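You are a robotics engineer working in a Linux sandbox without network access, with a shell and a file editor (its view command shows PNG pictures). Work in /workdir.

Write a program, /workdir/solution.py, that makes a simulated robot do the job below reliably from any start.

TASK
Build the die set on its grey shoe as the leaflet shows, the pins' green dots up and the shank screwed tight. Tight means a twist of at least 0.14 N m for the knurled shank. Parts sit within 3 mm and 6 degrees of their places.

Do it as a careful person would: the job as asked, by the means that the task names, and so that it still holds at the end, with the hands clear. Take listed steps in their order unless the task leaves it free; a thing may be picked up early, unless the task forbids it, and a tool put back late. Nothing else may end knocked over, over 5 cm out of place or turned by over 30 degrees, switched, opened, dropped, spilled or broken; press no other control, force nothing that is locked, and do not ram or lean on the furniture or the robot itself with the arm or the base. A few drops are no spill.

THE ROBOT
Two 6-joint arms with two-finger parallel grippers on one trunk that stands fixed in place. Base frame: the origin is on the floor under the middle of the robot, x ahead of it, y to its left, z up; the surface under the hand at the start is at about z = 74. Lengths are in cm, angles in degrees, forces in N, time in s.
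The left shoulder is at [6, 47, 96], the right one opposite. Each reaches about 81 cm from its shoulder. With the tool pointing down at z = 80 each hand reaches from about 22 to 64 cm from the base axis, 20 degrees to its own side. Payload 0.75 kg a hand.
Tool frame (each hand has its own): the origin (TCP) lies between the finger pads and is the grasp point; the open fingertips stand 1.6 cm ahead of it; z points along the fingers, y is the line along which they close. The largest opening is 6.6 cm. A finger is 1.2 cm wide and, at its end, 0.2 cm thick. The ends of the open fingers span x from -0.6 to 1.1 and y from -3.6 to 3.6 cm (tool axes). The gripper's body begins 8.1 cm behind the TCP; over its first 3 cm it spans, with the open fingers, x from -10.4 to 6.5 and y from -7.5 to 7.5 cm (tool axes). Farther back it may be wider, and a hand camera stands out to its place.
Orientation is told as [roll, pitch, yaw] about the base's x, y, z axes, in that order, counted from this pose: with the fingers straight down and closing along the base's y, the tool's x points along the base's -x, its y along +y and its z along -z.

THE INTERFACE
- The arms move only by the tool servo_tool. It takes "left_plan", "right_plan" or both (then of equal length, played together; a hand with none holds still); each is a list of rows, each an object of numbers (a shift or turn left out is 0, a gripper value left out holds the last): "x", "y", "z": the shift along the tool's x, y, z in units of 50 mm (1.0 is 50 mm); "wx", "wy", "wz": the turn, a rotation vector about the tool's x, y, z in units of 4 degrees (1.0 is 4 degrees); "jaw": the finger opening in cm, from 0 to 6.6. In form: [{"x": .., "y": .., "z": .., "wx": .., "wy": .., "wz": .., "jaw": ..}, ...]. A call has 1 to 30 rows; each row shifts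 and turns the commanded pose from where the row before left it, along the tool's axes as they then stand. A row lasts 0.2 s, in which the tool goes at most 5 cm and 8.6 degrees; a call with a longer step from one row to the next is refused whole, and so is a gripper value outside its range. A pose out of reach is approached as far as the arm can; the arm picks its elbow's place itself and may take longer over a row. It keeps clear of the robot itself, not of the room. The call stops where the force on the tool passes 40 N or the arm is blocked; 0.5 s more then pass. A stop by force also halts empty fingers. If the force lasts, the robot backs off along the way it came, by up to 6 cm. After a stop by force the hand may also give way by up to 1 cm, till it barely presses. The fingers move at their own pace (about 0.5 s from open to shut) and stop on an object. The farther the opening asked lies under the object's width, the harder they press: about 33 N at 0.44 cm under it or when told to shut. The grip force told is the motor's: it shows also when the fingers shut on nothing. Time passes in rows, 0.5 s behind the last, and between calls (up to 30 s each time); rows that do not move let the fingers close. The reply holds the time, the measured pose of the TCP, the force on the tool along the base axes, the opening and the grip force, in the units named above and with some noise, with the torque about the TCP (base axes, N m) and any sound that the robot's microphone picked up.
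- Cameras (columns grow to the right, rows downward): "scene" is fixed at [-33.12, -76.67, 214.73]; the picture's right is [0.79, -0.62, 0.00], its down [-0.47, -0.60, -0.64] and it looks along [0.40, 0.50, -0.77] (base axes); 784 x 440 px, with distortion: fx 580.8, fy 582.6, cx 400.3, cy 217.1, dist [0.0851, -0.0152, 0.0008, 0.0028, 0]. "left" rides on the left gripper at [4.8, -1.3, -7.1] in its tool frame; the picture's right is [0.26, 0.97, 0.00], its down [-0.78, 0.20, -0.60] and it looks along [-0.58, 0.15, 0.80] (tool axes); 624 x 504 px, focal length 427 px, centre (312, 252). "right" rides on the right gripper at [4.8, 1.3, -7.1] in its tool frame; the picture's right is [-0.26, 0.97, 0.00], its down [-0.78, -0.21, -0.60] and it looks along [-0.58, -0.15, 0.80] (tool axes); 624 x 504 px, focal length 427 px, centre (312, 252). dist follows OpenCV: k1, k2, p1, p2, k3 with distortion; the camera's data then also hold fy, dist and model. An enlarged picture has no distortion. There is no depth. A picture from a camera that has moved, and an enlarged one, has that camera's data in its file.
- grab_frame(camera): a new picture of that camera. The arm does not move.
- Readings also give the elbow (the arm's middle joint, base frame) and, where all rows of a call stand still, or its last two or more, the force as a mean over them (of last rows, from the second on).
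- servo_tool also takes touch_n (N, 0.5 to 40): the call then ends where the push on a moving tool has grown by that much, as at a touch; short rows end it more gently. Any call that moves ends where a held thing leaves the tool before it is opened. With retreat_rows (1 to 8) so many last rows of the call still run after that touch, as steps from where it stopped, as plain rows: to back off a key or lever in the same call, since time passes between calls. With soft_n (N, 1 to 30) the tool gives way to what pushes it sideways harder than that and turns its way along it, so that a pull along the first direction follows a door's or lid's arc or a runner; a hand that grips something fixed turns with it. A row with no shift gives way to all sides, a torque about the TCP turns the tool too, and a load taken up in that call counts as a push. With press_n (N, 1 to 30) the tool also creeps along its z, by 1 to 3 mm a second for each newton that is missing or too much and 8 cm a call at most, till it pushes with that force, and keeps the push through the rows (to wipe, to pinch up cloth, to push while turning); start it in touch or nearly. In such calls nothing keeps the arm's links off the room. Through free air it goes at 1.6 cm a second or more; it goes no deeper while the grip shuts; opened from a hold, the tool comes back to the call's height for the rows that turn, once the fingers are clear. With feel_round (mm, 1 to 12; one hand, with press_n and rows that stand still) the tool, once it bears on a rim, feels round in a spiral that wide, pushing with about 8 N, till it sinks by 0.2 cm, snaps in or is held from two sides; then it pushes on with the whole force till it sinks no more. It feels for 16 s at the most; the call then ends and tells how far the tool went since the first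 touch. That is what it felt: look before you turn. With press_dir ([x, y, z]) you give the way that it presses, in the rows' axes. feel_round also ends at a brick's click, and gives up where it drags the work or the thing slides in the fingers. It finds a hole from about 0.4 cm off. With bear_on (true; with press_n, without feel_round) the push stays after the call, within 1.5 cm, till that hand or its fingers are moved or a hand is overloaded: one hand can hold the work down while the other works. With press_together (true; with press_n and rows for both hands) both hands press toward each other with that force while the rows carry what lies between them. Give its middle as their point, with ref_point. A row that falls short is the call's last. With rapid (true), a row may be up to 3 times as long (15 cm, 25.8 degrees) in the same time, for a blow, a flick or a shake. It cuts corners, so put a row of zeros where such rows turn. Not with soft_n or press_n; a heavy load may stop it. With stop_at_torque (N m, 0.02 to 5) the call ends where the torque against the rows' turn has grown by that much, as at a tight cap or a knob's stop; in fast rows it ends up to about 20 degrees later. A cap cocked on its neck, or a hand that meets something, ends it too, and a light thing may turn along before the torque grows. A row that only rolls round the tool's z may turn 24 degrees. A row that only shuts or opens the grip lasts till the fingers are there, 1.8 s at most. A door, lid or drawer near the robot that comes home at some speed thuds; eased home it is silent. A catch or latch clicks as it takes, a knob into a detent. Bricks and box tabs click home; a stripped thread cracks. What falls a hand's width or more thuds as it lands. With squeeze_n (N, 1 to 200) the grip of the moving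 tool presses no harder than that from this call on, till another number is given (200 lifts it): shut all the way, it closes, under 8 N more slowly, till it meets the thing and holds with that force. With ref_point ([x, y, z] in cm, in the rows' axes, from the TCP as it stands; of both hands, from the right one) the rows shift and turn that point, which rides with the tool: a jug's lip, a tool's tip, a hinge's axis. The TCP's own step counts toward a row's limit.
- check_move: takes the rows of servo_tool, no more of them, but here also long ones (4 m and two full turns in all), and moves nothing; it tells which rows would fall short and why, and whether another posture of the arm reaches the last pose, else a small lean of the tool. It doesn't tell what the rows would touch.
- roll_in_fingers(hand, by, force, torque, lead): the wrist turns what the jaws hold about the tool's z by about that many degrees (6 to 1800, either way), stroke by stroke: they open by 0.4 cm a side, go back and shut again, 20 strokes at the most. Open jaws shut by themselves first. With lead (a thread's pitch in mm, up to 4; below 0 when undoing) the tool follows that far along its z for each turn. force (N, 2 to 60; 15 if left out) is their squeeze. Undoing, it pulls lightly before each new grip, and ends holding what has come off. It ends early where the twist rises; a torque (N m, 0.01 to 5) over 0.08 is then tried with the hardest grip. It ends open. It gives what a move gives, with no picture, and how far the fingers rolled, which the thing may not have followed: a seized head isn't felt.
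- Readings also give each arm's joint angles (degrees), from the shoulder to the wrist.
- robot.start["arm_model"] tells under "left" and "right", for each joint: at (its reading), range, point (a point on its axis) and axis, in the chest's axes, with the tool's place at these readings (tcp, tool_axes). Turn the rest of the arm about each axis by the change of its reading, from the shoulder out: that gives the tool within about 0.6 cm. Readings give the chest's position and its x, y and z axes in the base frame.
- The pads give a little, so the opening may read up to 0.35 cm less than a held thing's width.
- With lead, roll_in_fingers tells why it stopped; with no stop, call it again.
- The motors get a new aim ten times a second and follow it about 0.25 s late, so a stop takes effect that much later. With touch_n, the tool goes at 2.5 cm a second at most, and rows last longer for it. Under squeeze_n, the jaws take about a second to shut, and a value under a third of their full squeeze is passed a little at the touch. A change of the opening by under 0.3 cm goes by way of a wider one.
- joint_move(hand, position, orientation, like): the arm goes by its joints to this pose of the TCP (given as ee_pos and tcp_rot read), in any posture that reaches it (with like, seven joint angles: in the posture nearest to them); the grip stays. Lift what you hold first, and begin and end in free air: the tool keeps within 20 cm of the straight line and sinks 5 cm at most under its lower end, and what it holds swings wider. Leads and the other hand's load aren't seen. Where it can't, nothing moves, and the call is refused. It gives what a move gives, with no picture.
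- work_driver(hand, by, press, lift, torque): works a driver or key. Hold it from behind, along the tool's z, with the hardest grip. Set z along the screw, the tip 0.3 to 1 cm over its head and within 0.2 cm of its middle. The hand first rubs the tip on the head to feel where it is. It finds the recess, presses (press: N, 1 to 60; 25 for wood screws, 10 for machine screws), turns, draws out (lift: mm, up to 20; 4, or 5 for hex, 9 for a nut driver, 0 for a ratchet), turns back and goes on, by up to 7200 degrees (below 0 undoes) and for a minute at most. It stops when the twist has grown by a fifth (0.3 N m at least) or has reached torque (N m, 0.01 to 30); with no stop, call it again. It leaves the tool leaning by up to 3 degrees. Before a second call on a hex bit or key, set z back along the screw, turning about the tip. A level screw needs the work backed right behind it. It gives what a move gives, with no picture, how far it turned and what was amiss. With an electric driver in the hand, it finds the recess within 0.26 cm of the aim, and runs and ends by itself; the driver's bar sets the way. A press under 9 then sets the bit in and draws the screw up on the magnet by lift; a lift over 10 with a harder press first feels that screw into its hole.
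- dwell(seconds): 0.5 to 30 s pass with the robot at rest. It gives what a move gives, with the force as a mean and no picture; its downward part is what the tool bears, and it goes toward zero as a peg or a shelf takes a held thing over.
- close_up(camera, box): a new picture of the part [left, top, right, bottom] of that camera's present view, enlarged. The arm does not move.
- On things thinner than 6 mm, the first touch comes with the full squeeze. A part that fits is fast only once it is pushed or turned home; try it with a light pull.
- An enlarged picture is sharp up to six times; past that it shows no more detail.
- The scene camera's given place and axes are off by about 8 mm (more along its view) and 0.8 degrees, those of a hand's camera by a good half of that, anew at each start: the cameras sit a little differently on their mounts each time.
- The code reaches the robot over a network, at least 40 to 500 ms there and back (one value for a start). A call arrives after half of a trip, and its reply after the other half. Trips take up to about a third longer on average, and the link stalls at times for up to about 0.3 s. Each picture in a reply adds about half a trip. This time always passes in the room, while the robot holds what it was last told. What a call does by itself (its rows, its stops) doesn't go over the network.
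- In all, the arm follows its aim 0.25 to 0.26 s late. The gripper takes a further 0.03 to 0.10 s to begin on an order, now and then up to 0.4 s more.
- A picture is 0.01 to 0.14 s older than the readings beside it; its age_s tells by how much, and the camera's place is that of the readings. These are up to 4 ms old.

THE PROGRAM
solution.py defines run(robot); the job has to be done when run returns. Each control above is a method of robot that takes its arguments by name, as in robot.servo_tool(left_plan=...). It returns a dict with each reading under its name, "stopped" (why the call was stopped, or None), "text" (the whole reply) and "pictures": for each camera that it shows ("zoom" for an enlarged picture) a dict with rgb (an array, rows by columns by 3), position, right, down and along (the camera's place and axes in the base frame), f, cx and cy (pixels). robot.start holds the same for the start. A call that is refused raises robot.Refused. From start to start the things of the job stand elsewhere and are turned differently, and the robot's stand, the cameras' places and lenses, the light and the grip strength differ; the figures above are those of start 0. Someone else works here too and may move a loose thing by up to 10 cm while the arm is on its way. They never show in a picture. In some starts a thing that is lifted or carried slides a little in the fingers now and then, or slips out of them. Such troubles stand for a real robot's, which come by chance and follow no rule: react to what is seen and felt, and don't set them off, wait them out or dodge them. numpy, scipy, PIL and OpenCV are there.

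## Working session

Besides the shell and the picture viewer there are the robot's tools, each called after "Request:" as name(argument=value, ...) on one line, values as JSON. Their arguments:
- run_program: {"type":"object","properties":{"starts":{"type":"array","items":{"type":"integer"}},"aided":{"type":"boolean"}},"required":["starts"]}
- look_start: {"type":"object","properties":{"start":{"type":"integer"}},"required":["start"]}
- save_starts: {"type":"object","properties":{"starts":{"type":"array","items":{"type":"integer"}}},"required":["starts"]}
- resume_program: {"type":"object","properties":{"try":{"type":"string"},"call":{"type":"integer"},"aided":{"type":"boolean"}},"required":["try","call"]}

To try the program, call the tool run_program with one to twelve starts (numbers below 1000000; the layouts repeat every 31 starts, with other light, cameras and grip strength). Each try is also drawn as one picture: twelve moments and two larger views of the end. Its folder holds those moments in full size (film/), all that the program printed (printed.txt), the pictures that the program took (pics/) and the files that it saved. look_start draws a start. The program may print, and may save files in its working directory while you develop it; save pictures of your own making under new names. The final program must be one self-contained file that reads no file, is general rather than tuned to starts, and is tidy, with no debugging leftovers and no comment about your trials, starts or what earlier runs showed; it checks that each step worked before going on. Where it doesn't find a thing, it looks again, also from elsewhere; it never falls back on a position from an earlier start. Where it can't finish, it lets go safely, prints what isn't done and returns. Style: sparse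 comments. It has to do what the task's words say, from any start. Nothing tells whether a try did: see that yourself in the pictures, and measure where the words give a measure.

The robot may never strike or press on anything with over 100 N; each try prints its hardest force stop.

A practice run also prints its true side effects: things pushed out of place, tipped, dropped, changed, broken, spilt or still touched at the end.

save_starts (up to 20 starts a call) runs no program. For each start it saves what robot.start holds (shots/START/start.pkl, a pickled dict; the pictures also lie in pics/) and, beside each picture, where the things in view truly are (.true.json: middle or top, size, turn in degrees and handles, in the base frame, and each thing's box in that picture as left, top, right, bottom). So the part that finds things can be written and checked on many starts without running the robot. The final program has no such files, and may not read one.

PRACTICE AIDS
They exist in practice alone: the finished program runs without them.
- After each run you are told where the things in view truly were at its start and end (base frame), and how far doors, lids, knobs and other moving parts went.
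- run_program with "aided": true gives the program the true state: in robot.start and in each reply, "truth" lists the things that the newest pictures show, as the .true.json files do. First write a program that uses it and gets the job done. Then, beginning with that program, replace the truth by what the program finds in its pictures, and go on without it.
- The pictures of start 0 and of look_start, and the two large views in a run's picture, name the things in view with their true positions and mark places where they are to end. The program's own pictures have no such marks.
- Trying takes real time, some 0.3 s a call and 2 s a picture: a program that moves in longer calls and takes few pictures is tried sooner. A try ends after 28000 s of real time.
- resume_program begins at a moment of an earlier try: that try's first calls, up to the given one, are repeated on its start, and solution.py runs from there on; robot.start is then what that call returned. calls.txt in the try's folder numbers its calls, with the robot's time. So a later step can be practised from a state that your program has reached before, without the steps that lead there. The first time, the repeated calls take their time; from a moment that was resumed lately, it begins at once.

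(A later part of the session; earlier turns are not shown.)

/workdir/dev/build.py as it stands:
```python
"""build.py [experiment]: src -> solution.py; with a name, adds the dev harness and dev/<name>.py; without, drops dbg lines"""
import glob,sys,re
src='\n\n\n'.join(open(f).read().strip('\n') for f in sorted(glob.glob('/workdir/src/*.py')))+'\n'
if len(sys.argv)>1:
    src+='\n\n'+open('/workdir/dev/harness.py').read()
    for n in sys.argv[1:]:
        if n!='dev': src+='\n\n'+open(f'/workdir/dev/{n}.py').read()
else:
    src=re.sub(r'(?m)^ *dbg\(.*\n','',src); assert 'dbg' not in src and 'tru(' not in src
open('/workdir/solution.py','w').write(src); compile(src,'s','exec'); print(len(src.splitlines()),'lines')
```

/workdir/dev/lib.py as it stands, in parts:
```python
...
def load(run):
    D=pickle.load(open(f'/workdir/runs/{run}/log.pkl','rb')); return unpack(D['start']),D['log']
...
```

```bash
cd /workdir && python3 dev/build.py && wc solution.py && awk 'length>120' solution.py | wc -l && python3 -m py_compile solution.py && grep -n "truth\|open(\|np.save\|imwrite\|x_drop" solution.py | head; diff <(cat final_040.py) solution.py | head -200
```

```text
1991 lines
  1991  13039 100142 solution.py
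0
437a438,443
>     def shading(self):
>         """Where the light changes as gradually as at the edge of a shadow, from 0 to 1."""
>         slope = np.dstack([cv2.Sobel(self.tones[False], cv2.CV_32F, i, 1 - i) / 8 for i in (1, 0)])
>         fine, broad = (norm(cv2.GaussianBlur(slope, (0, 0), width)) for width in (0.7, 3.5))
>         return ramp(broad, 0.003, 0.008) * ramp(cv2.dilate(fine - 1.6 * broad, np.ones((5, 5))), 0.009, 0.002)
> 
439c445
<         """This view, blind where heed is 0 and to the edges that the known bodies explain."""
---
>         """This view, blind where heed is 0, to shadows and to the edges that the known bodies explain."""
441c447
<         rest.grains, rest.heed = {}, cv2.resize(heed.astype(np.float32), self.size.tolist())
---
>         rest.grains, rest.heed = {}, cv2.resize(heed.astype(np.float32), self.size.tolist()) * (1 - self.shading())
872c878,879
<     inside = np.any([o.shape.holds(apply(inv(o.T), X), -0.6) for o in known] + [X[:, 2] < TABLE - 0.7], axis=0)
---
>     inside = [o.shape.holds(apply(inv(o.T), X), -0.3 if o.kind == "plate" else -0.6) for o in known]
>     inside = np.any(inside + [X[:, 2] < TABLE - 0.7], axis=0)
898c905
<             leans = [(lean, 0) for lean in shape.lying + (25, 65, 115) * (len(levels) > 1)]
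---
>             leans = [(lean, 0) for lean in shape.lying + (22, 45, 68, 120, 145) * (len(levels) > 1)]
1401c1408,1409
<             spare = min(spare, arm.spare(shifted(tool, 5 * UP)) + 2 * slack)
---
>             on_the_way = min(arm.spare(shifted(tool, 5 * UP)), arm.spare(drawn_back(tool, 6)) + 4.5)
>             spare = min(spare, on_the_way + 2 * slack)
1666c1674
<                         if doubtful and trust(doubtful[-1]) > 0.55:
---
>                         if doubtful and trust(doubtful[-1]) > (0.72 if kind in ("pin", "shank") else 0.55):
1722a1731
>             self.finds += [(body.kind, body.xy)] * (2 if arm.jaw < 0.6 else 0)
1876a1886,1887
>             if self.patience < 0:
>                 break
```

Request:
run_program(starts=[530,531,532,533,534,535,536,537,538,539])

```text
start 530: the program ran to its end; ended at 1073 s after 674 calls; force stops 0; side effects: none; picture: runs/044_start530/film.png
truly, at the start (base frame, cm): passed pin middle [58.8, -6.9, 77.6], turned 38.0 degrees; die spring middle [61.3, 31.4, 75.1], turned 98.0 degrees; guide bush middle [62.0, 19.8, 75.0], turned 31.0 degrees; passed pin middle [58.2, 5.9, 77.6], turned 89.0 degrees; die spring middle [38.9, 40.8, 75.1], turned 55.0 degrees; guide bush middle [50.9, 24.2, 75.0], turned 25.0 degrees; die button middle [43.4, -4.9, 78.1], turned -94.0 degrees; stop post middle [42.5, -16.9, 78.6], turned -94.0 degrees; top plate middle [58.5, -19.4, 75.1], turned 2.0 degrees; round punch middle [43.6, -23.8, 76.4], turned 13.0 degrees; knurled shank middle [32.5, -17.6, 76.4], turned 126.0 degrees; punch holder middle [43.0, -10.9, 76.0], turned -94.0 degrees; die shoe middle [50.1, 10.5, 75.2], turned -90.0 degrees
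truly, at the end (base frame, cm): passed pin middle [51.9, 16.1, 78.1], turned 89.0 degrees; guide bush middle [51.7, 4.9, 79.7], turned 22.0 degrees; passed pin middle [51.7, 4.9, 78.1], turned 90.0 degrees; guide bush middle [51.9, 16.1, 79.7], turned 36.0 degrees; top plate middle [51.8, 10.5, 80.4], turned 88.0 degrees; knurled shank middle [51.8, 10.5, 83.2], turned 159.0 degrees; spool carton middle [40.6, -50.5, 75.6], turned -87.0 degrees; card box left front ear middle [36.9, -70.0, 74.1], turned to 0.0 degrees (shut 90.0, open 0.0); card box left inner wall middle [46.6, -62.6, 74.1], turned to 0.0 degrees (shut 90.0, open 0.0); card box left wall top middle [46.6, -66.0, 74.1], turned to 0.0 degrees (shut 90.0, open 0.0)
truly, parts that move: card box left front ear turns from 90 (shut) to 0 (open) degrees: 0 at the start, 0 to 0 on the way, 0 at the end; card box left inner wall turns from 90 (shut) to 0 (open) degrees: 0 at the start, 0 to 0 on the way, 0 at the end; card box left wall top turns from 90 (shut) to 0 (open) degrees: 0 at the start, 0 to 0 on the way, 0 at the end
Setback: the spring has slipped out of the hand.
The die set is built, and its shank is tightened with 0.23 N m.

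start 531: the program ran to its end; ended at 1026 s after 641 calls; force stops 0; side effects: none; picture: runs/044_start531/film.png
truly, at the start (base frame, cm): passed pin middle [57.9, 39.5, 77.6], turned 177.0 degrees; die spring middle [39.3, 30.2, 75.1], turned -52.0 degrees; guide bush middle [32.4, 4.4, 75.0], turned 52.0 degrees; passed pin middle [61.1, 10.8, 77.6], turned 174.0 degrees; die spring middle [62.5, 17.8, 75.1], turned 146.0 degrees; guide bush middle [50.9, 22.9, 75.0], turned -180.0 degrees; die button middle [39.9, -8.8, 78.1], turned -96.0 degrees; stop post middle [38.6, -20.7, 78.6], turned -96.0 degrees; top plate middle [60.7, -22.3, 75.1], turned -176.0 degrees; round punch middle [45.8, -14.0, 76.4], turned -177.0 degrees; knurled shank middle [34.9, 20.2, 76.4], turned -177.0 degrees; punch holder middle [39.3, -14.8, 76.0], turned -96.0 degrees; die shoe middle [45.1, 10.5, 75.2], turned -90.0 degrees
truly, at the end (base frame, cm): passed pin middle [46.9, 16.1, 78.1], turned 148.0 degrees; guide bush middle [46.9, 16.1, 79.7], turned 66.0 degrees; passed pin middle [46.7, 4.9, 78.1], turned 153.0 degrees; guide bush middle [46.7, 4.9, 79.7], turned 157.0 degrees; stop post middle [42.0, 10.5, 77.1], turned -68.0 degrees; top plate middle [46.8, 10.5, 80.4], turned -92.0 degrees; knurled shank middle [46.8, 10.5, 83.2], turned 170.0 degrees; spool carton middle [35.6, -50.5, 75.6], turned -87.0 degrees; card box left inner wall middle [41.6, -62.6, 74.1], turned to 0.0 degrees (shut 90.0, open 0.0); card box left front ear middle [31.9, -70.0, 74.1], turned to 0.0 degrees (shut 90.0, open 0.0); card box left wall top middle [41.6, -66.0, 74.1], turned to 0.0 degrees (shut 90.0, open 0.0); card box left outer wall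 middle [41.6, -69.5, 74.1], turned to 0.0 degrees (shut 90.0, open 0.0)
truly, parts that move: card box left inner wall turns from 90 (shut) to 0 (open) degrees: 0 at the start, 0 to 0 on the way, 0 at the end; card box left wall top turns from 90 (shut) to 0 (open) degrees: 0 at the start, 0 to 0 on the way, 0 at the end; card box left outer wall turns from 90 (shut) to 0 (open) degrees: 0 at the start, 0 to 0 on the way, 0 at the end; card box left front ear turns from 90 (shut) to 0 (open) degrees: 0 at the start, 0 to 0 on the way, 0 at the end
Setback: the button has slipped out of the hand.
The die set is built, and its shank is tightened with 0.24 N m.

start 532: the program ran to its end; ended at 1135 s after 645 calls; force stops 0; side effects: none; picture: runs/044_start532/film.png
truly, at the start (base frame, cm): passed pin middle [28.6, 20.9, 77.6], turned 129.0 degrees; die spring middle [40.3, -1.2, 75.1], turned 96.0 degrees; guide bush middle [25.5, 29.0, 75.0], turned 127.0 degrees; passed pin middle [57.8, 13.8, 77.6], turned 116.0 degrees; die spring middle [50.7, 30.3, 75.1], turned -137.0 degrees; guide bush middle [26.1, 45.7, 75.0], turned -49.0 degrees; die button middle [30.1, -4.2, 78.1], turned -91.0 degrees; stop post middle [29.8, -16.2, 78.6], turned -91.0 degrees; top plate middle [53.3, -5.7, 75.1], turned 50.0 degrees; round punch middle [27.6, 3.1, 76.4], turned -52.0 degrees; knurled shank middle [40.7, -20.5, 76.4], turned 124.0 degrees; punch holder middle [30.0, -10.2, 76.0], turned -91.0 degrees; die shoe middle [40.1, 15.5, 75.2], turned -90.0 degrees; leaflet middle [72.0, 5.4, 87.3], turned -90.0 degrees
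truly, at the end (base frame, cm): passed pin middle [41.9, 21.1, 78.1], turned 136.0 degrees; guide bush middle [41.7, 9.9, 79.7], turned 116.0 degrees; passed pin middle [41.7, 9.9, 78.1], turned 95.0 degrees; guide bush middle [41.9, 21.1, 79.7], turned -81.0 degrees; stop post middle [37.0, 15.5, 77.1], turned -90.0 degrees; top plate middle [41.8, 15.5, 80.4], turned 89.0 degrees; knurled shank middle [41.8, 15.5, 83.2], turned 158.0 degrees; spool carton middle [30.6, -45.5, 75.6], turned -87.0 degrees; card box left inner wall middle [36.6, -57.6, 74.1], turned to 0.0 degrees (shut 90.0, open 0.0); card box left wall top middle [36.6, -61.0, 74.1], turned to 0.0 degrees (shut 90.0, open 0.0); card box left front ear middle [26.9, -65.0, 74.1], turned to 0.0 degrees (shut 90.0, open 0.0); card box left outer wall middle [36.6, -64.5, 74.1], turned to 0.0 degrees (shut 90.0, open 0.0); card box left back ear middle [46.3, -65.0, 74.1], turned to 0.0 degrees (shut 90.0, open 0.0)
truly, parts that move: card box left inner wall turns from 90 (shut) to 0 (open) degrees: 0 at the start, 0 to 0 on the way, 0 at the end; card box left front ear turns from 90 (shut) to 0 (open) degrees: 0 at the start, 0 to 0 on the way, 0 at the end; card box left outer wall turns from 90 (shut) to 0 (open) degrees: 0 at the start, 0 to 0 on the way, 0 at the end; card box left back ear turns from 90 (shut) to 0 (open) degrees: 0 at the start, 0 to 0 on the way, 0 at the end; card box left wall top turns from 90 (shut) to 0 (open) degrees: 0 at the start, 0 to 0 on the way, 0 at the end
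Setback: the button has slipped out of the hand.
The die set is built, and its shank is tightened with 0.23 N m.

start 533: the program ran to its end; ended at 804 s after 532 calls; force stops 0; side effects: none; picture: runs/044_start533/film.png
truly, at the start (base frame, cm): passed pin middle [37.1, 33.9, 77.6], turned 122.0 degrees; die spring middle [57.5, 19.7, 75.1], turned 64.0 degrees; guide bush middle [54.5, 41.2, 75.0], turned 68.0 degrees; passed pin middle [28.3, 14.9, 77.6], turned 14.0 degrees; die spring middle [52.0, 28.0, 75.1], turned 13.0 degrees; guide bush middle [51.9, 9.7, 75.0], turned -125.0 degrees; die button middle [25.2, -4.5, 78.1], turned -86.0 degrees; stop post middle [26.0, -16.5, 78.6], turned -86.0 degrees; top plate middle [45.9, -12.9, 75.1], turned 178.0 degrees; round punch middle [33.1, -1.2, 76.4], turned 97.0 degrees; knurled shank middle [43.9, 28.5, 76.4], turned -108.0 degrees; die shoe middle [40.1, 10.5, 75.2], turned -90.0 degrees; punch holder middle [25.6, -10.5, 76.0], turned -86.0 degrees; leaflet middle [76.0, 15.3, 87.3], turned -90.0 degrees
truly, at the end (base frame, cm): passed pin middle [41.9, 16.1, 78.1], turned 104.0 degrees; guide bush middle [41.9, 16.1, 79.7], turned 43.0 degrees; passed pin middle [41.7, 4.9, 78.1], turned 23.0 degrees; guide bush middle [41.7, 4.9, 79.7], turned -136.0 degrees; stop post middle [37.0, 10.5, 77.1], turned -61.0 degrees; top plate middle [41.8, 10.5, 80.4], turned -92.0 degrees; knurled shank middle [41.8, 10.5, 83.2], turned -125.0 degrees; spool carton middle [30.6, -50.5, 75.6], turned -87.0 degrees; card box left inner wall middle [36.6, -62.6, 74.1], turned to 0.0 degrees (shut 90.0, open 0.0); card box left wall top middle [36.6, -66.0, 74.1], turned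 to 0.0 degrees (shut 90.0, open 0.0); card box left front ear middle [26.9, -70.0, 74.1], turned to 0.0 degrees (shut 90.0, open 0.0); card box left outer wall middle [36.6, -69.5, 74.1], turned to 0.0 degrees (shut 90.0, open 0.0)
truly, parts that move: card box left inner wall turns from 90 (shut) to 0 (open) degrees: 0 at the start, 0 to 0 on the way, 0 at the end; card box left wall top turns from 90 (shut) to 0 (open) degrees: 0 at the start, 0 to 0 on the way, 0 at the end; card box left outer wall turns from 90 (shut) to 0 (open) degrees: 0 at the start, 0 to 0 on the way, 0 at the end; card box left front ear turns from 90 (shut) to 0 (open) degrees: 0 at the start, 0 to 0 on the way, 0 at the end
Setback: the plate has slipped out of the hand.
The die set is built, and its shank is tightened with 0.23 N m.

start 534: the program ran to its end; ended at 729 s after 520 calls; force stops 0; side effects: none; picture: runs/044_start534/film.png
truly, at the start (base frame, cm): passed pin middle [26.9, 19.8, 77.6], turned -10.0 degrees; die spring middle [31.3, 46.8, 75.1], turned -147.0 degrees; guide bush middle [48.7, 31.4, 75.0], turned -116.0 degrees; passed pin middle [47.6, 22.9, 77.6], turned 134.0 degrees; die spring middle [41.5, 27.3, 75.1], turned 35.0 degrees; guide bush middle [28.0, 31.7, 75.0], turned 101.0 degrees; die button middle [25.5, -1.9, 78.1], turned -98.0 degrees; stop post middle [23.8, -13.8, 78.6], turned -98.0 degrees; top plate middle [49.4, -2.1, 75.1], turned -95.0 degrees; round punch middle [44.7, -13.6, 76.4], turned -17.0 degrees; knurled shank middle [52.3, 10.4, 76.4], turned -107.0 degrees; punch holder middle [24.6, -7.9, 76.0], turned -98.0 degrees; die shoe middle [35.1, 10.5, 75.2], turned -90.0 degrees; leaflet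 middle [70.7, 12.0, 87.3], turned -88.0 degrees
truly, at the end (base frame, cm): passed pin middle [36.9, 16.1, 78.1], turned -14.0 degrees; guide bush middle [36.7, 4.9, 79.7], turned -150.0 degrees; passed pin middle [36.8, 4.9, 78.1], turned 113.0 degrees; die spring middle [36.8, 4.9, 77.6], turned 22.0 degrees; guide bush middle [36.9, 16.1, 79.7], turned 90.0 degrees; stop post middle [32.0, 10.5, 77.1], turned -61.0 degrees; top plate middle [36.8, 10.5, 80.4], turned -91.0 degrees; knurled shank middle [36.8, 10.5, 83.2], turned -115.0 degrees; spool carton middle [25.6, -50.5, 75.6], turned -87.0 degrees; card box left inner wall middle [31.6, -62.6, 74.1], turned to 0.0 degrees (shut 90.0, open 0.0); card box left wall top middle [31.6, -66.0, 74.1], turned to 0.0 degrees (shut 90.0, open 0.0); card box left outer wall middle [31.6, -69.5, 74.1], turned to 0.0 degrees (shut 90.0, open 0.0); card box left front ear middle [21.9, -70.0, 74.1], turned to 0.0 degrees (shut 90.0, open 0.0); card box left back ear middle [41.3, -70.0, 74.1], turned to 0.0 degrees (shut 90.0, open 0.0)
truly, parts that move: card box left inner wall turns from 90 (shut) to 0 (open) degrees: 0 at the start, 0 to 0 on the way, 0 at the end; card box left wall top turns from 90 (shut) to 0 (open) degrees: 0 at the start, 0 to 0 on the way, 0 at the end; card box left outer wall turns from 90 (shut) to 0 (open) degrees: 0 at the start, 0 to 0 on the way, 0 at the end; card box left front ear turns from 90 (shut) to 0 (open) degrees: 0 at the start, 0 to 0 on the way, 0 at the end; card box left back ear turns from 90 (shut) to 0 (open) degrees: 0 at the start, 0 to 0 on the way, 0 at the end
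The die set is built, and its shank is tightened with 0.28 N m.

start 535: the program ran to its end; ended at 1048 s after 624 calls; force stops 0; side effects: none; picture: runs/044_start535/film.png
truly, at the start (base frame, cm): passed pin middle [29.7, 17.1, 77.6], turned 107.0 degrees; die spring middle [53.3, 28.2, 75.1], turned -132.0 degrees; guide bush middle [35.6, 24.0, 75.0], turned 21.0 degrees; passed pin middle [49.2, 37.6, 77.6], turned -150.0 degrees; die spring middle [43.8, 25.2, 75.1], turned -125.0 degrees; guide bush middle [57.3, 15.1, 75.0], turned 116.0 degrees; die button middle [31.1, -2.1, 78.1], turned -87.0 degrees; stop post middle [31.8, -14.0, 78.6], turned -87.0 degrees; top plate middle [41.9, -9.3, 75.1], turned 99.0 degrees; round punch middle [28.1, -27.4, 76.4], turned 78.0 degrees; knurled shank middle [53.3, -17.1, 76.4], turned -72.0 degrees; die shoe middle [45.1, 10.5, 75.2], turned -90.0 degrees; punch holder middle [31.4, -8.1, 76.0], turned -87.0 degrees
truly, at the end (base frame, cm): passed pin middle [46.9, 16.1, 78.1], turned 120.0 degrees; die spring middle [46.8, 4.9, 77.6], turned -157.0 degrees; guide bush middle [46.9, 16.1, 79.7], turned 21.0 degrees; passed pin middle [46.7, 4.9, 78.1], turned 170.0 degrees; guide bush middle [46.7, 4.9, 79.7], turned 89.0 degrees; stop post middle [42.0, 10.5, 77.1], turned -54.0 degrees; top plate middle [46.8, 10.6, 80.4], turned 88.0 degrees; knurled shank middle [46.8, 10.6, 83.2], turned -30.0 degrees; spool carton middle [35.6, -50.5, 75.6], turned -87.0 degrees; card box left inner wall middle [41.6, -62.6, 74.1], turned to 0.0 degrees (shut 90.0, open 0.0); card box left front ear middle [31.9, -70.0, 74.1], turned to 0.0 degrees (shut 90.0, open 0.0); card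 box left wall top middle [41.6, -66.0, 74.1], turned to 0.0 degrees (shut 90.0, open 0.0); card box left outer wall middle [41.6, -69.5, 74.1], turned to 0.0 degrees (shut 90.0, open 0.0)
truly, parts that move: card box left inner wall turns from 90 (shut) to 0 (open) degrees: 0 at the start, 0 to 0 on the way, 0 at the end; card box left wall top turns from 90 (shut) to 0 (open) degrees: 0 at the start, 0 to 0 on the way, 0 at the end; card box left front ear turns from 90 (shut) to 0 (open) degrees: 0 at the start, 0 to 0 on the way, 0 at the end; card box left outer wall turns from 90 (shut) to 0 (open) degrees: 0 at the start, 0 to 0 on the way, 0 at the end
The die set is built, and its shank is tightened with 0.25 N m.

start 536: the program ran to its end; ended at 824 s after 570 calls; force stops 0; side effects: none; picture: runs/044_start536/film.png
truly, at the start (base frame, cm): passed pin middle [60.6, 22.3, 77.6], turned -86.0 degrees; die spring middle [28.0, 23.1, 75.1], turned 74.0 degrees; guide bush middle [39.5, 40.6, 75.0], turned 24.0 degrees; passed pin middle [45.4, 36.3, 77.6], turned -13.0 degrees; die spring middle [39.2, 24.2, 75.1], turned 67.0 degrees; guide bush middle [60.9, 28.4, 75.0], turned -55.0 degrees; die button middle [38.3, -11.0, 78.1], turned -63.0 degrees; stop post middle [43.8, -21.7, 78.6], turned -63.0 degrees; top plate middle [53.2, -11.6, 75.1], turned 88.0 degrees; round punch middle [55.0, 9.0, 76.4], turned 116.0 degrees; knurled shank middle [29.6, -13.1, 76.4], turned 83.0 degrees; die shoe middle [45.1, 10.5, 75.2], turned -90.0 degrees; punch holder middle [41.1, -16.4, 76.0], turned -63.0 degrees; leaflet middle [78.7, 9.5, 87.3], turned -89.0 degrees
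truly, at the end (base frame, cm): passed pin middle [46.8, 4.9, 78.1], turned -105.0 degrees; guide bush middle [46.9, 16.1, 79.7], turned -2.0 degrees; passed pin middle [46.8, 16.1, 78.1], turned -33.0 degrees; guide bush middle [46.7, 4.9, 79.7], turned -89.0 degrees; stop post middle [42.0, 10.5, 77.1], turned -30.0 degrees; top plate middle [46.8, 10.5, 80.4], turned 89.0 degrees; knurled shank middle [46.8, 10.5, 83.2], turned 112.0 degrees; spool carton middle [35.6, -50.5, 75.6], turned -87.0 degrees; card box left inner wall middle [41.6, -62.6, 74.1], turned to 0.0 degrees (shut 90.0, open 0.0); card box left wall top middle [41.6, -66.0, 74.1], turned to 0.0 degrees (shut 90.0, open 0.0); card box left front ear middle [31.9, -70.0, 74.1], turned to 0.0 degrees (shut 90.0, open 0.0); card box left outer wall middle [41.6, -69.5, 74.1], turned to 0.0 degrees (shut 90.0, open 0.0); punch holder middle [41.0, -16.4, 76.0], turned -62.0 degrees
truly, parts that move: card box left inner wall turns from 90 (shut) to 0 (open) degrees: 0 at the start, 0 to 0 on the way, 0 at the end; card box left wall top turns from 90 (shut) to 0 (open) degrees: 0 at the start, 0 to 0 on the way, 0 at the end; card box left front ear turns from 90 (shut) to 0 (open) degrees: 0 at the start, 0 to 0 on the way, 0 at the end; card box left outer wall turns from 90 (shut) to 0 (open) degrees: 0 at the start, 0 to 0 on the way, 0 at the end
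The die set is built, and its shank is tightened with 0.24 N m.

start 537: the program ran to its end; ended at 830 s after 544 calls; force stops 0; side effects: none; picture: runs/044_start537/film.png
truly, at the start (base frame, cm): passed pin middle [53.9, 12.8, 77.6], turned -14.0 degrees; die spring middle [30.0, 26.0, 75.1], turned 179.0 degrees; guide bush middle [29.4, 6.6, 75.0], turned -107.0 degrees; passed pin middle [37.5, 50.3, 77.6], turned -171.0 degrees; die spring middle [34.0, 37.7, 75.1], turned -70.0 degrees; guide bush middle [40.1, 28.9, 75.0], turned -174.0 degrees; die button middle [26.7, -0.8, 78.1], turned -91.0 degrees; stop post middle [26.5, -12.8, 78.6], turned -91.0 degrees; top plate middle [55.0, -7.5, 75.1], turned 110.0 degrees; round punch middle [42.8, -15.8, 76.4], turned -22.0 degrees; knurled shank middle [42.7, -3.9, 76.4], turned -119.0 degrees; punch holder middle [26.6, -6.8, 76.0], turned -91.0 degrees; die shoe middle [40.1, 15.5, 75.2], turned -90.0 degrees; leaflet middle [69.6, 25.2, 87.3], turned -86.0 degrees
truly, at the end (base frame, cm): passed pin middle [41.8, 9.9, 78.1], turned -24.0 degrees; die spring middle [41.8, 9.9, 77.6], turned 171.0 degrees; guide bush middle [41.8, 9.9, 79.7], turned -95.0 degrees; passed pin middle [41.9, 21.1, 78.1], turned 139.0 degrees; die spring middle [41.8, 21.1, 77.6], turned -87.0 degrees; guide bush middle [41.9, 21.1, 79.7], turned -177.0 degrees; die button middle [41.8, 15.5, 76.6], turned -57.0 degrees; stop post middle [37.0, 15.5, 77.1], turned -70.0 degrees; top plate middle [41.9, 15.5, 80.4], turned 89.0 degrees; knurled shank middle [41.9, 15.5, 83.2], turned -109.0 degrees; spool carton middle [30.6, -45.5, 75.6], turned -87.0 degrees; card box left inner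 wall middle [36.6, -57.6, 74.1], turned to 0.0 degrees (shut 90.0, open 0.0); card box left wall top middle [36.6, -61.0, 74.1], turned to 0.0 degrees (shut 90.0, open 0.0); card box left front ear middle [26.9, -65.0, 74.1], turned to 0.0 degrees (shut 90.0, open 0.0); card box left outer wall middle [36.6, -64.5, 74.1], turned to 0.0 degrees (shut 90.0, open 0.0); card box left back ear middle [46.3, -65.0, 74.1], turned to 0.0 degrees (shut 90.0, open 0.0)
truly, parts that move: card box left inner wall turns from 90 (shut) to 0 (open) degrees: 0 at the start, 0 to 0 on the way, 0 at the end; card box left wall top turns from 90 (shut) to 0 (open) degrees: 0 at the start, 0 to 0 on the way, 0 at the end; card box left front ear turns from 90 (shut) to 0 (open) degrees: 0 at the start, 0 to 0 on the way, 0 at the end; card box left outer wall turns from 90 (shut) to 0 (open) degrees: 0 at the start, 0 to 0 on the way, 0 at the end; card box left back ear turns from 90 (shut) to 0 (open) degrees: 0 at the start, 0 to 0 on the way, 0 at the end
Setback: the plate is not where it was.
The die set is built, and its shank is tightened with 0.30 N m.

start 538: the program ran to its end; ended at 680 s after 536 calls; force stops 0; side effects: none; picture: runs/044_start538/film.png
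truly, at the start (base frame, cm): passed pin middle [41.2, -3.3, 77.6], turned 70.0 degrees; die spring middle [51.4, 24.9, 75.1], turned -95.0 degrees; guide bush middle [29.6, 47.9, 75.0], turned -63.0 degrees; passed pin middle [49.2, 19.1, 77.6], turned -88.0 degrees; die spring middle [50.5, 35.2, 75.1], turned -76.0 degrees; guide bush middle [37.5, 36.4, 75.0], turned -95.0 degrees; die button middle [30.8, -1.4, 78.1], turned -89.0 degrees; stop post middle [30.9, -13.4, 78.6], turned -89.0 degrees; top plate middle [49.0, -14.9, 75.1], turned -117.0 degrees; round punch middle [22.1, 7.4, 76.4], turned -39.0 degrees; knurled shank middle [50.1, 7.7, 76.4], turned 58.0 degrees; punch holder middle [30.8, -7.4, 76.0], turned -89.0 degrees; die shoe middle [40.1, 15.5, 75.2], turned -90.0 degrees; leaflet middle [72.3, 26.6, 87.3], turned -95.0 degrees
truly, at the end (base frame, cm): passed pin middle [41.7, 9.9, 78.1], turned 71.0 degrees; guide bush middle [41.9, 21.1, 79.7], turned -102.0 degrees; passed pin middle [41.9, 21.1, 78.1], turned -97.0 degrees; guide bush middle [41.7, 9.9, 79.7], turned -123.0 degrees; stop post middle [37.0, 15.5, 77.1], turned -70.0 degrees; top plate middle [41.8, 15.5, 80.4], turned -92.0 degrees; knurled shank middle [41.8, 15.5, 83.2], turned 64.0 degrees; spool carton middle [30.6, -45.5, 75.6], turned -87.0 degrees; card box left inner wall middle [36.6, -57.6, 74.1], turned to 0.0 degrees (shut 90.0, open 0.0); card box left wall top middle [36.6, -61.0, 74.1], turned to 0.0 degrees (shut 90.0, open 0.0); card box left front ear middle [26.9, -65.0, 74.1], turned to 0.0 degrees (shut 90.0, open 0.0); card box left outer wall middle [36.6, -64.5, 74.1], turned to 0.0 degrees (shut 90.0, open 0.0); card box left back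 ear middle [46.3, -65.0, 74.1], turned to 0.0 degrees (shut 90.0, open 0.0)
truly, parts that move: card box left inner wall turns from 90 (shut) to 0 (open) degrees: 0 at the start, 0 to 0 on the way, 0 at the end; card box left outer wall turns from 90 (shut) to 0 (open) degrees: 0 at the start, 0 to 0 on the way, 0 at the end; card box left back ear turns from 90 (shut) to 0 (open) degrees: 0 at the start, 0 to 0 on the way, 0 at the end; card box left wall top turns from 90 (shut) to 0 (open) degrees: 0 at the start, 0 to 0 on the way, 0 at the end; card box left front ear turns from 90 (shut) to 0 (open) degrees: 0 at the start, 0 to 0 on the way, 0 at the end
The die set is built, and its shank is tightened with 0.34 N m.

start 539: the program ran to its end; ended at 778 s after 562 calls; force stops 0; side effects: none; picture: runs/044_start539/film.png
truly, at the start (base frame, cm): passed pin middle [43.6, 31.2, 77.6], turned -21.0 degrees; die spring middle [47.8, -1.3, 75.1], turned 61.0 degrees; guide bush middle [49.5, 35.7, 75.0], turned 135.0 degrees; passed pin middle [52.6, 14.4, 77.6], turned 75.0 degrees; die spring middle [29.7, 32.1, 75.1], turned 74.0 degrees; guide bush middle [30.0, 18.4, 75.0], turned -121.0 degrees; die button middle [28.7, -2.8, 78.1], turned -88.0 degrees; stop post middle [29.1, -14.8, 78.6], turned -88.0 degrees; top plate middle [43.0, -18.2, 75.1], turned 48.0 degrees; round punch middle [23.9, 5.0, 76.4], turned 50.0 degrees; knurled shank middle [54.6, 5.9, 76.4], turned 122.0 degrees; punch holder middle [28.9, -8.8, 76.0], turned -88.0 degrees; die shoe middle [40.1, 15.5, 75.2], turned -90.0 degrees; leaflet middle [73.5, 20.0, 87.3], turned -85.0 degrees
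truly, at the end (base frame, cm): passed pin middle [41.9, 21.1, 78.1], turned -42.0 degrees; die spring middle [41.8, 9.9, 77.6], turned 60.0 degrees; guide bush middle [41.7, 9.9, 79.7], turned 93.0 degrees; guide bush middle [41.9, 21.1, 79.7], turned -98.0 degrees; stop post middle [37.0, 15.5, 77.1], turned -60.0 degrees; top plate middle [41.8, 15.5, 80.4], turned 88.0 degrees; knurled shank middle [41.8, 15.5, 83.2], turned 129.0 degrees; spool carton middle [30.6, -45.5, 75.6], turned -87.0 degrees; card box left inner wall middle [36.6, -57.6, 74.1], turned to 0.0 degrees (shut 90.0, open 0.0); card box left wall top middle [36.6, -61.0, 74.1], turned to 0.0 degrees (shut 90.0, open 0.0); card box left front ear middle [26.9, -65.0, 74.1], turned to 0.0 degrees (shut 90.0, open 0.0); card box left outer wall middle [36.6, -64.5, 74.1], turned to 0.0 degrees (shut 90.0, open 0.0); card box left back ear middle [46.3, -65.0, 74.1], turned to 0.0 degrees (shut 90.0, open 0.0)
truly, parts that move: card box left inner wall turns from 90 (shut) to 0 (open) degrees: 0 at the start, 0 to 0 on the way, 0 at the end; card box left back ear turns from 90 (shut) to 0 (open) degrees: 0 at the start, 0 to 0 on the way, 0 at the end; card box left outer wall turns from 90 (shut) to 0 (open) degrees: 0 at the start, 0 to 0 on the way, 0 at the end; card box left wall top turns from 90 (shut) to 0 (open) degrees: 0 at the start, 0 to 0 on the way, 0 at the end; card box left front ear turns from 90 (shut) to 0 (open) degrees: 0 at the start, 0 to 0 on the way, 0 at the end
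The die set is built, and its shank is tightened with 0.28 N m.
```

```bash
cd /workdir && cp solution.py final_044.py && cp -r src src_044 && ls runs/044_start539 runs/044_start539/film && ls runs/044_start539/pics | tail -12 && cat dev/pics.py && for s in 530 531 532 533 534 535 536 537 538 539; do echo "== $s"; cat runs/044_start$s/printed.txt; done
```

```text
runs/044_start539:
calls.txt
film
film.png
pics
printed.txt
solution.py

runs/044_start539/film:
00_0s.png
01_46s.png
02_72s.png
03_104s.png
04_134s.png
05_191s.png
06_237s.png
07_327s.png
08_407s.png
09_570s.png
10_674s.png
11_778s.png
544_left.json
544_left.png
553_left.json
553_left.png
560_left.json
560_left.png
568_left.json
568_left.png
576_left.json
576_left.png
612_left.json
612_left.png
"""pics.py run t0 t1 cols scale: the program's own pictures between two clock times"""
from lib import *
r='/workdir/runs/'+sys.argv[1]; C=[l.split() for l in open(r+'/calls.txt')]; G=[c for c in C if c[3]=='grab_frame']
F=sorted(f for f in glob.glob(r+'/pics/*.png') if '/000_' not in f); print(len(G),len(F),F[:3]); ims=[]
for c,f in zip(G,F):
    if float(sys.argv[2])<=float(c[1])<=float(sys.argv[3]):
        im=cv2.imread(f); cv2.putText(im,f"{c[0]} {c[1]}s {f[-9:-4]}",(5,40),0,1.3,(0,255,255),3); ims.append(im)
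cv2.imwrite('/workdir/v/a.png',mont(ims,int(sys.argv[4]),float(sys.argv[5])))
== 530
Setback: the spring has slipped out of the hand.
The die set is built, and its shank is tightened with 0.23 N m.
== 531
Setback: the button has slipped out of the hand.
The die set is built, and its shank is tightened with 0.24 N m.
== 532
Setback: the button has slipped out of the hand.
The die set is built, and its shank is tightened with 0.23 N m.
== 533
Setback: the plate has slipped out of the hand.
The die set is built, and its shank is tightened with 0.23 N m.
== 534
The die set is built, and its shank is tightened with 0.28 N m.
== 535
The die set is built, and its shank is tightened with 0.25 N m.
== 536
The die set is built, and its shank is tightened with 0.24 N m.
== 537
Setback: the plate is not where it was.
The die set is built, and its shank is tightened with 0.30 N m.
== 538
The die set is built, and its shank is tightened with 0.34 N m.
== 539
The die set is built, and its shank is tightened with 0.28 N m.
```

View /workdir/runs/044_start539/film.png

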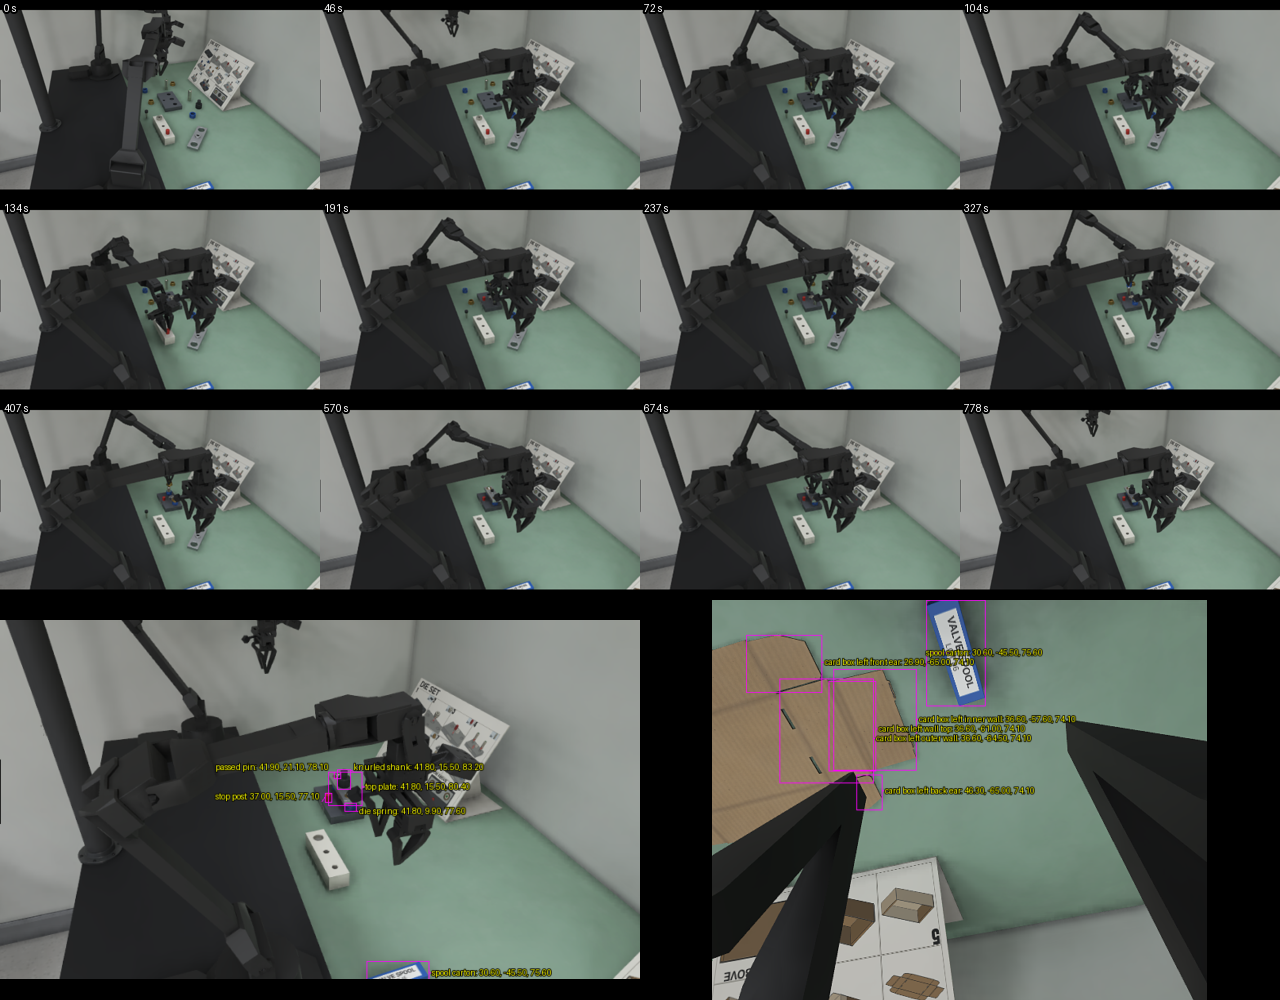

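```bash
cd /workdir && python3 - <<'E'
import glob, json, cv2, numpy as np
ends={530:(51.8,10.5),531:(46.8,10.5),532:(41.8,15.5),533:(41.8,10.5),534:(36.8,10.5),535:(46.8,10.5),536:(46.8,10.5),537:(41.8,15.5),538:(41.8,15.5),539:(41.8,15.5)}
rows=[]
for s,xy in ends.items():
    F=sorted(glob.glob(f'runs/044_start{s}/pics/*.png'))
    f=F[-1]; J=json.load(open(f[:-4]+'.json')); im=cv2.imread(f)
    if s==530: print(J)
    cv2.putText(im,str(s),(5,40),0,1.3,(0,255,255),3)
    rows.append(cv2.resize(im,None,fx=0.75,fy=0.75,interpolation=cv2.INTER_AREA))
rows+= [np.zeros_like(rows[0])]*2
cv2.imwrite('v/end044.png',np.vstack([np.hstack(rows[i:i+4]) for i in (0,4,8)]))
E
```

```text
{'position': [47.53, 13.32, 96.24], 'right': [0.3111, 0.9497, -0.0351], 'down': [0.7507, -0.2229, 0.622], 'along': [0.5829, -0.2199, -0.7823], 'f': 427.2, 'cx': 312.0, 'cy': 252.0, 'age_s': 0.024}
```

View /workdir/v/end044.png

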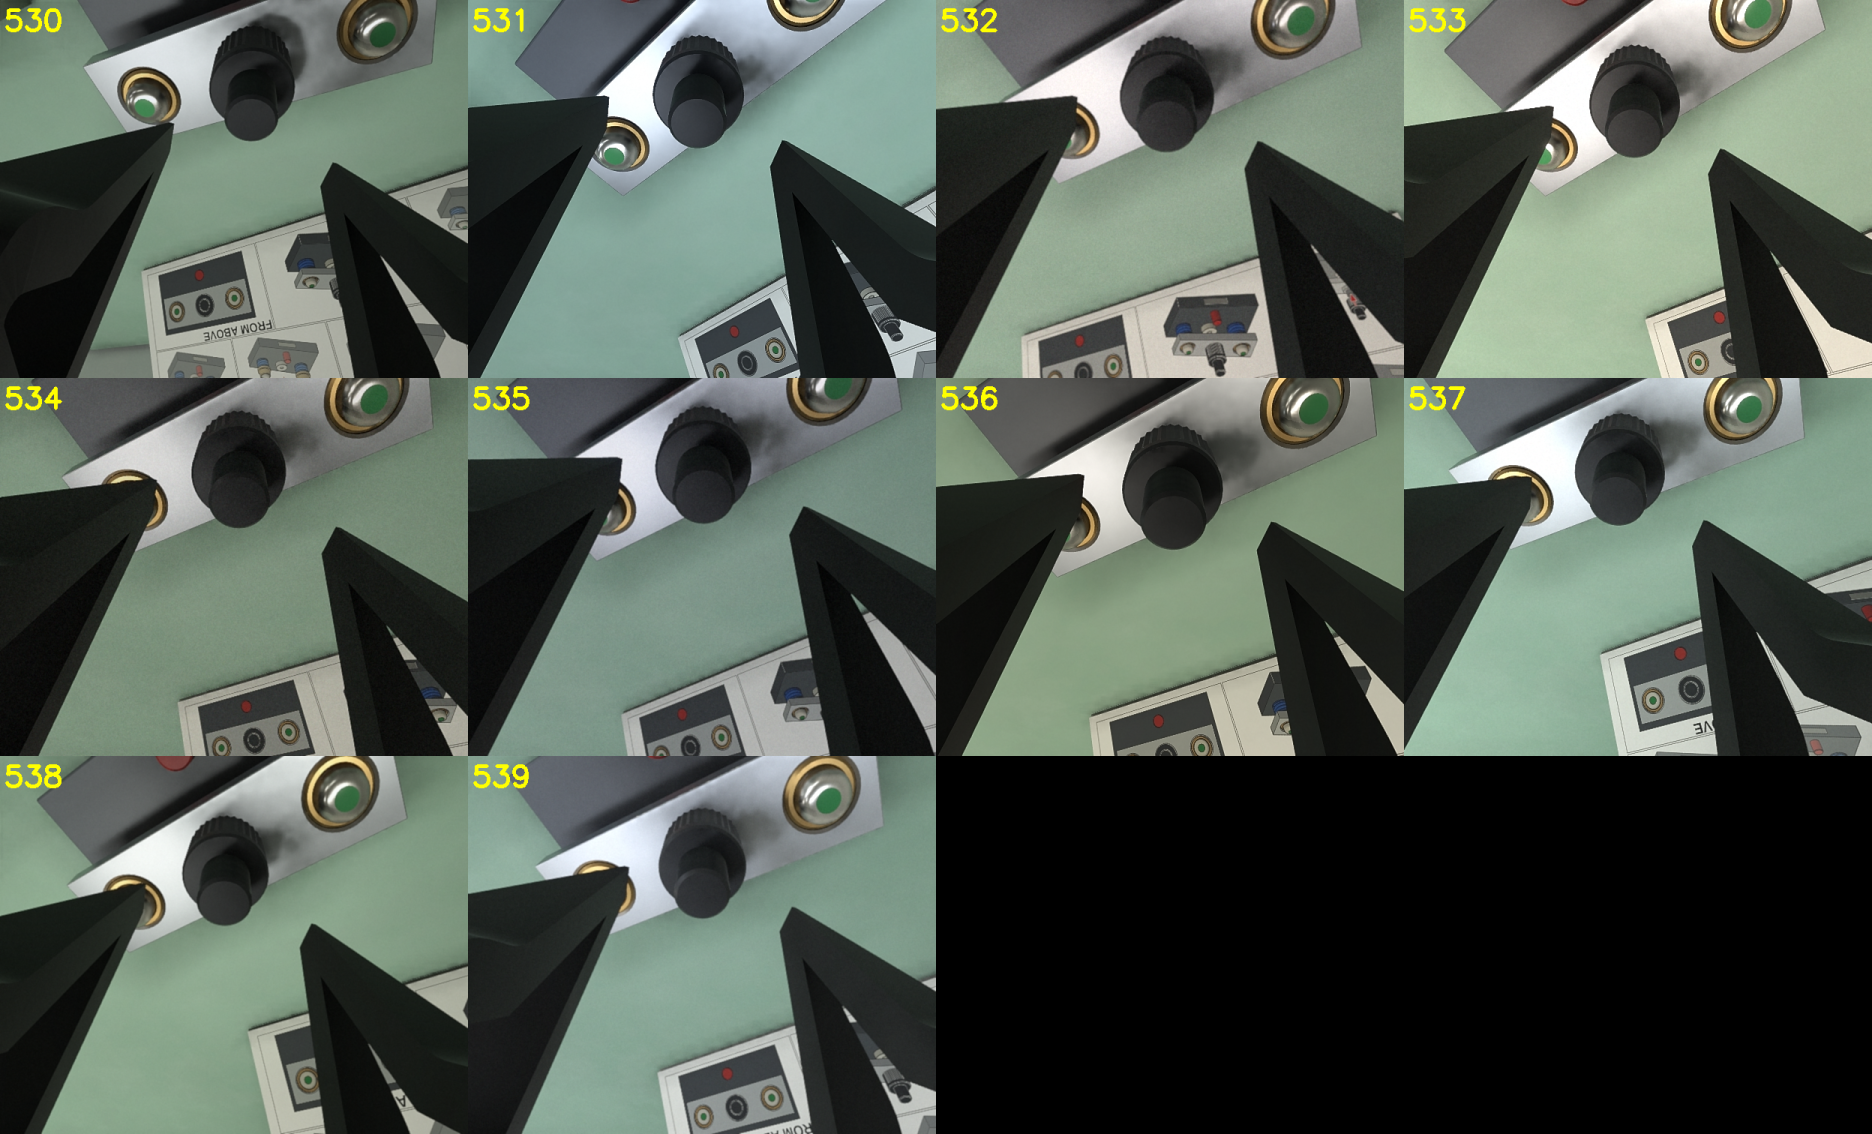

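```bash
cd /workdir && python3 - <<'E'
import glob, json, cv2, numpy as np
ends={530:(51.8,10.5),531:(46.8,10.5),532:(41.8,15.5),533:(41.8,10.5),534:(36.8,10.5),535:(46.8,10.5),536:(46.8,10.5),537:(41.8,15.5),538:(41.8,15.5),539:(41.8,15.5)}
def proj(J,X):
    d=np.array(X)-J['position']; z=d@J['along']
    return np.array([J['cx']+J['f']*(d@J['right'])/z, J['cy']+J['f']*(d@J['down'])/z]), z
out=[]
for s,(x,y) in ends.items():
    F=[f for f in sorted(glob.glob(f'runs/044_start{s}/pics/*.png')) if 'scene' not in f]
    row=[]
    for name,X,size in (('pinL',(x,y+5.6,81.7),2.6),('pinR',(x,y-5.6,81.7),2.6),('post',(x-4.8,y,78),3.5),('all',(x-1,y,78.5),8.5)):
        got=[]
        for f in F[::-1]:
            J=json.load(open(f[:-4]+'.json')); p,z=proj(J,X)
            m=35 if name!='all' else 110
            if z<3 or not (m<p[0]<624-m and m<p[1]<504-m): continue
            im=cv2.imread(f); c=im[int(p[1])-14:int(p[1])+14,int(p[0])-14:int(p[0])+14]
            if name!='all' and np.percentile(c.max(2),15)<60: continue
            r=int(size*J['f']/z); t=cv2.getRectSubPix(im,(2*r,2*r),tuple(map(float,p))); t=cv2.resize(t,(190,190),interpolation=cv2.INTER_AREA)
            cv2.putText(t,f"{s} {name} {f.split('/')[-1][:3]}",(2,14),0,0.5,(0,255,255),1); got.append(t)
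        got=got[:1] if name!='all' else got[0:28:4]
        got+=[np.zeros((190,190,3),np.uint8)]*((1 if name!='all' else 7)-len(got))
        row+=got
    out.append(np.hstack(row))
cv2.imwrite('v/end044a.png',np.vstack(out[:5]));cv2.imwrite('v/end044b.png',np.vstack(out[5:]))
E
```

```text
(no output)
```

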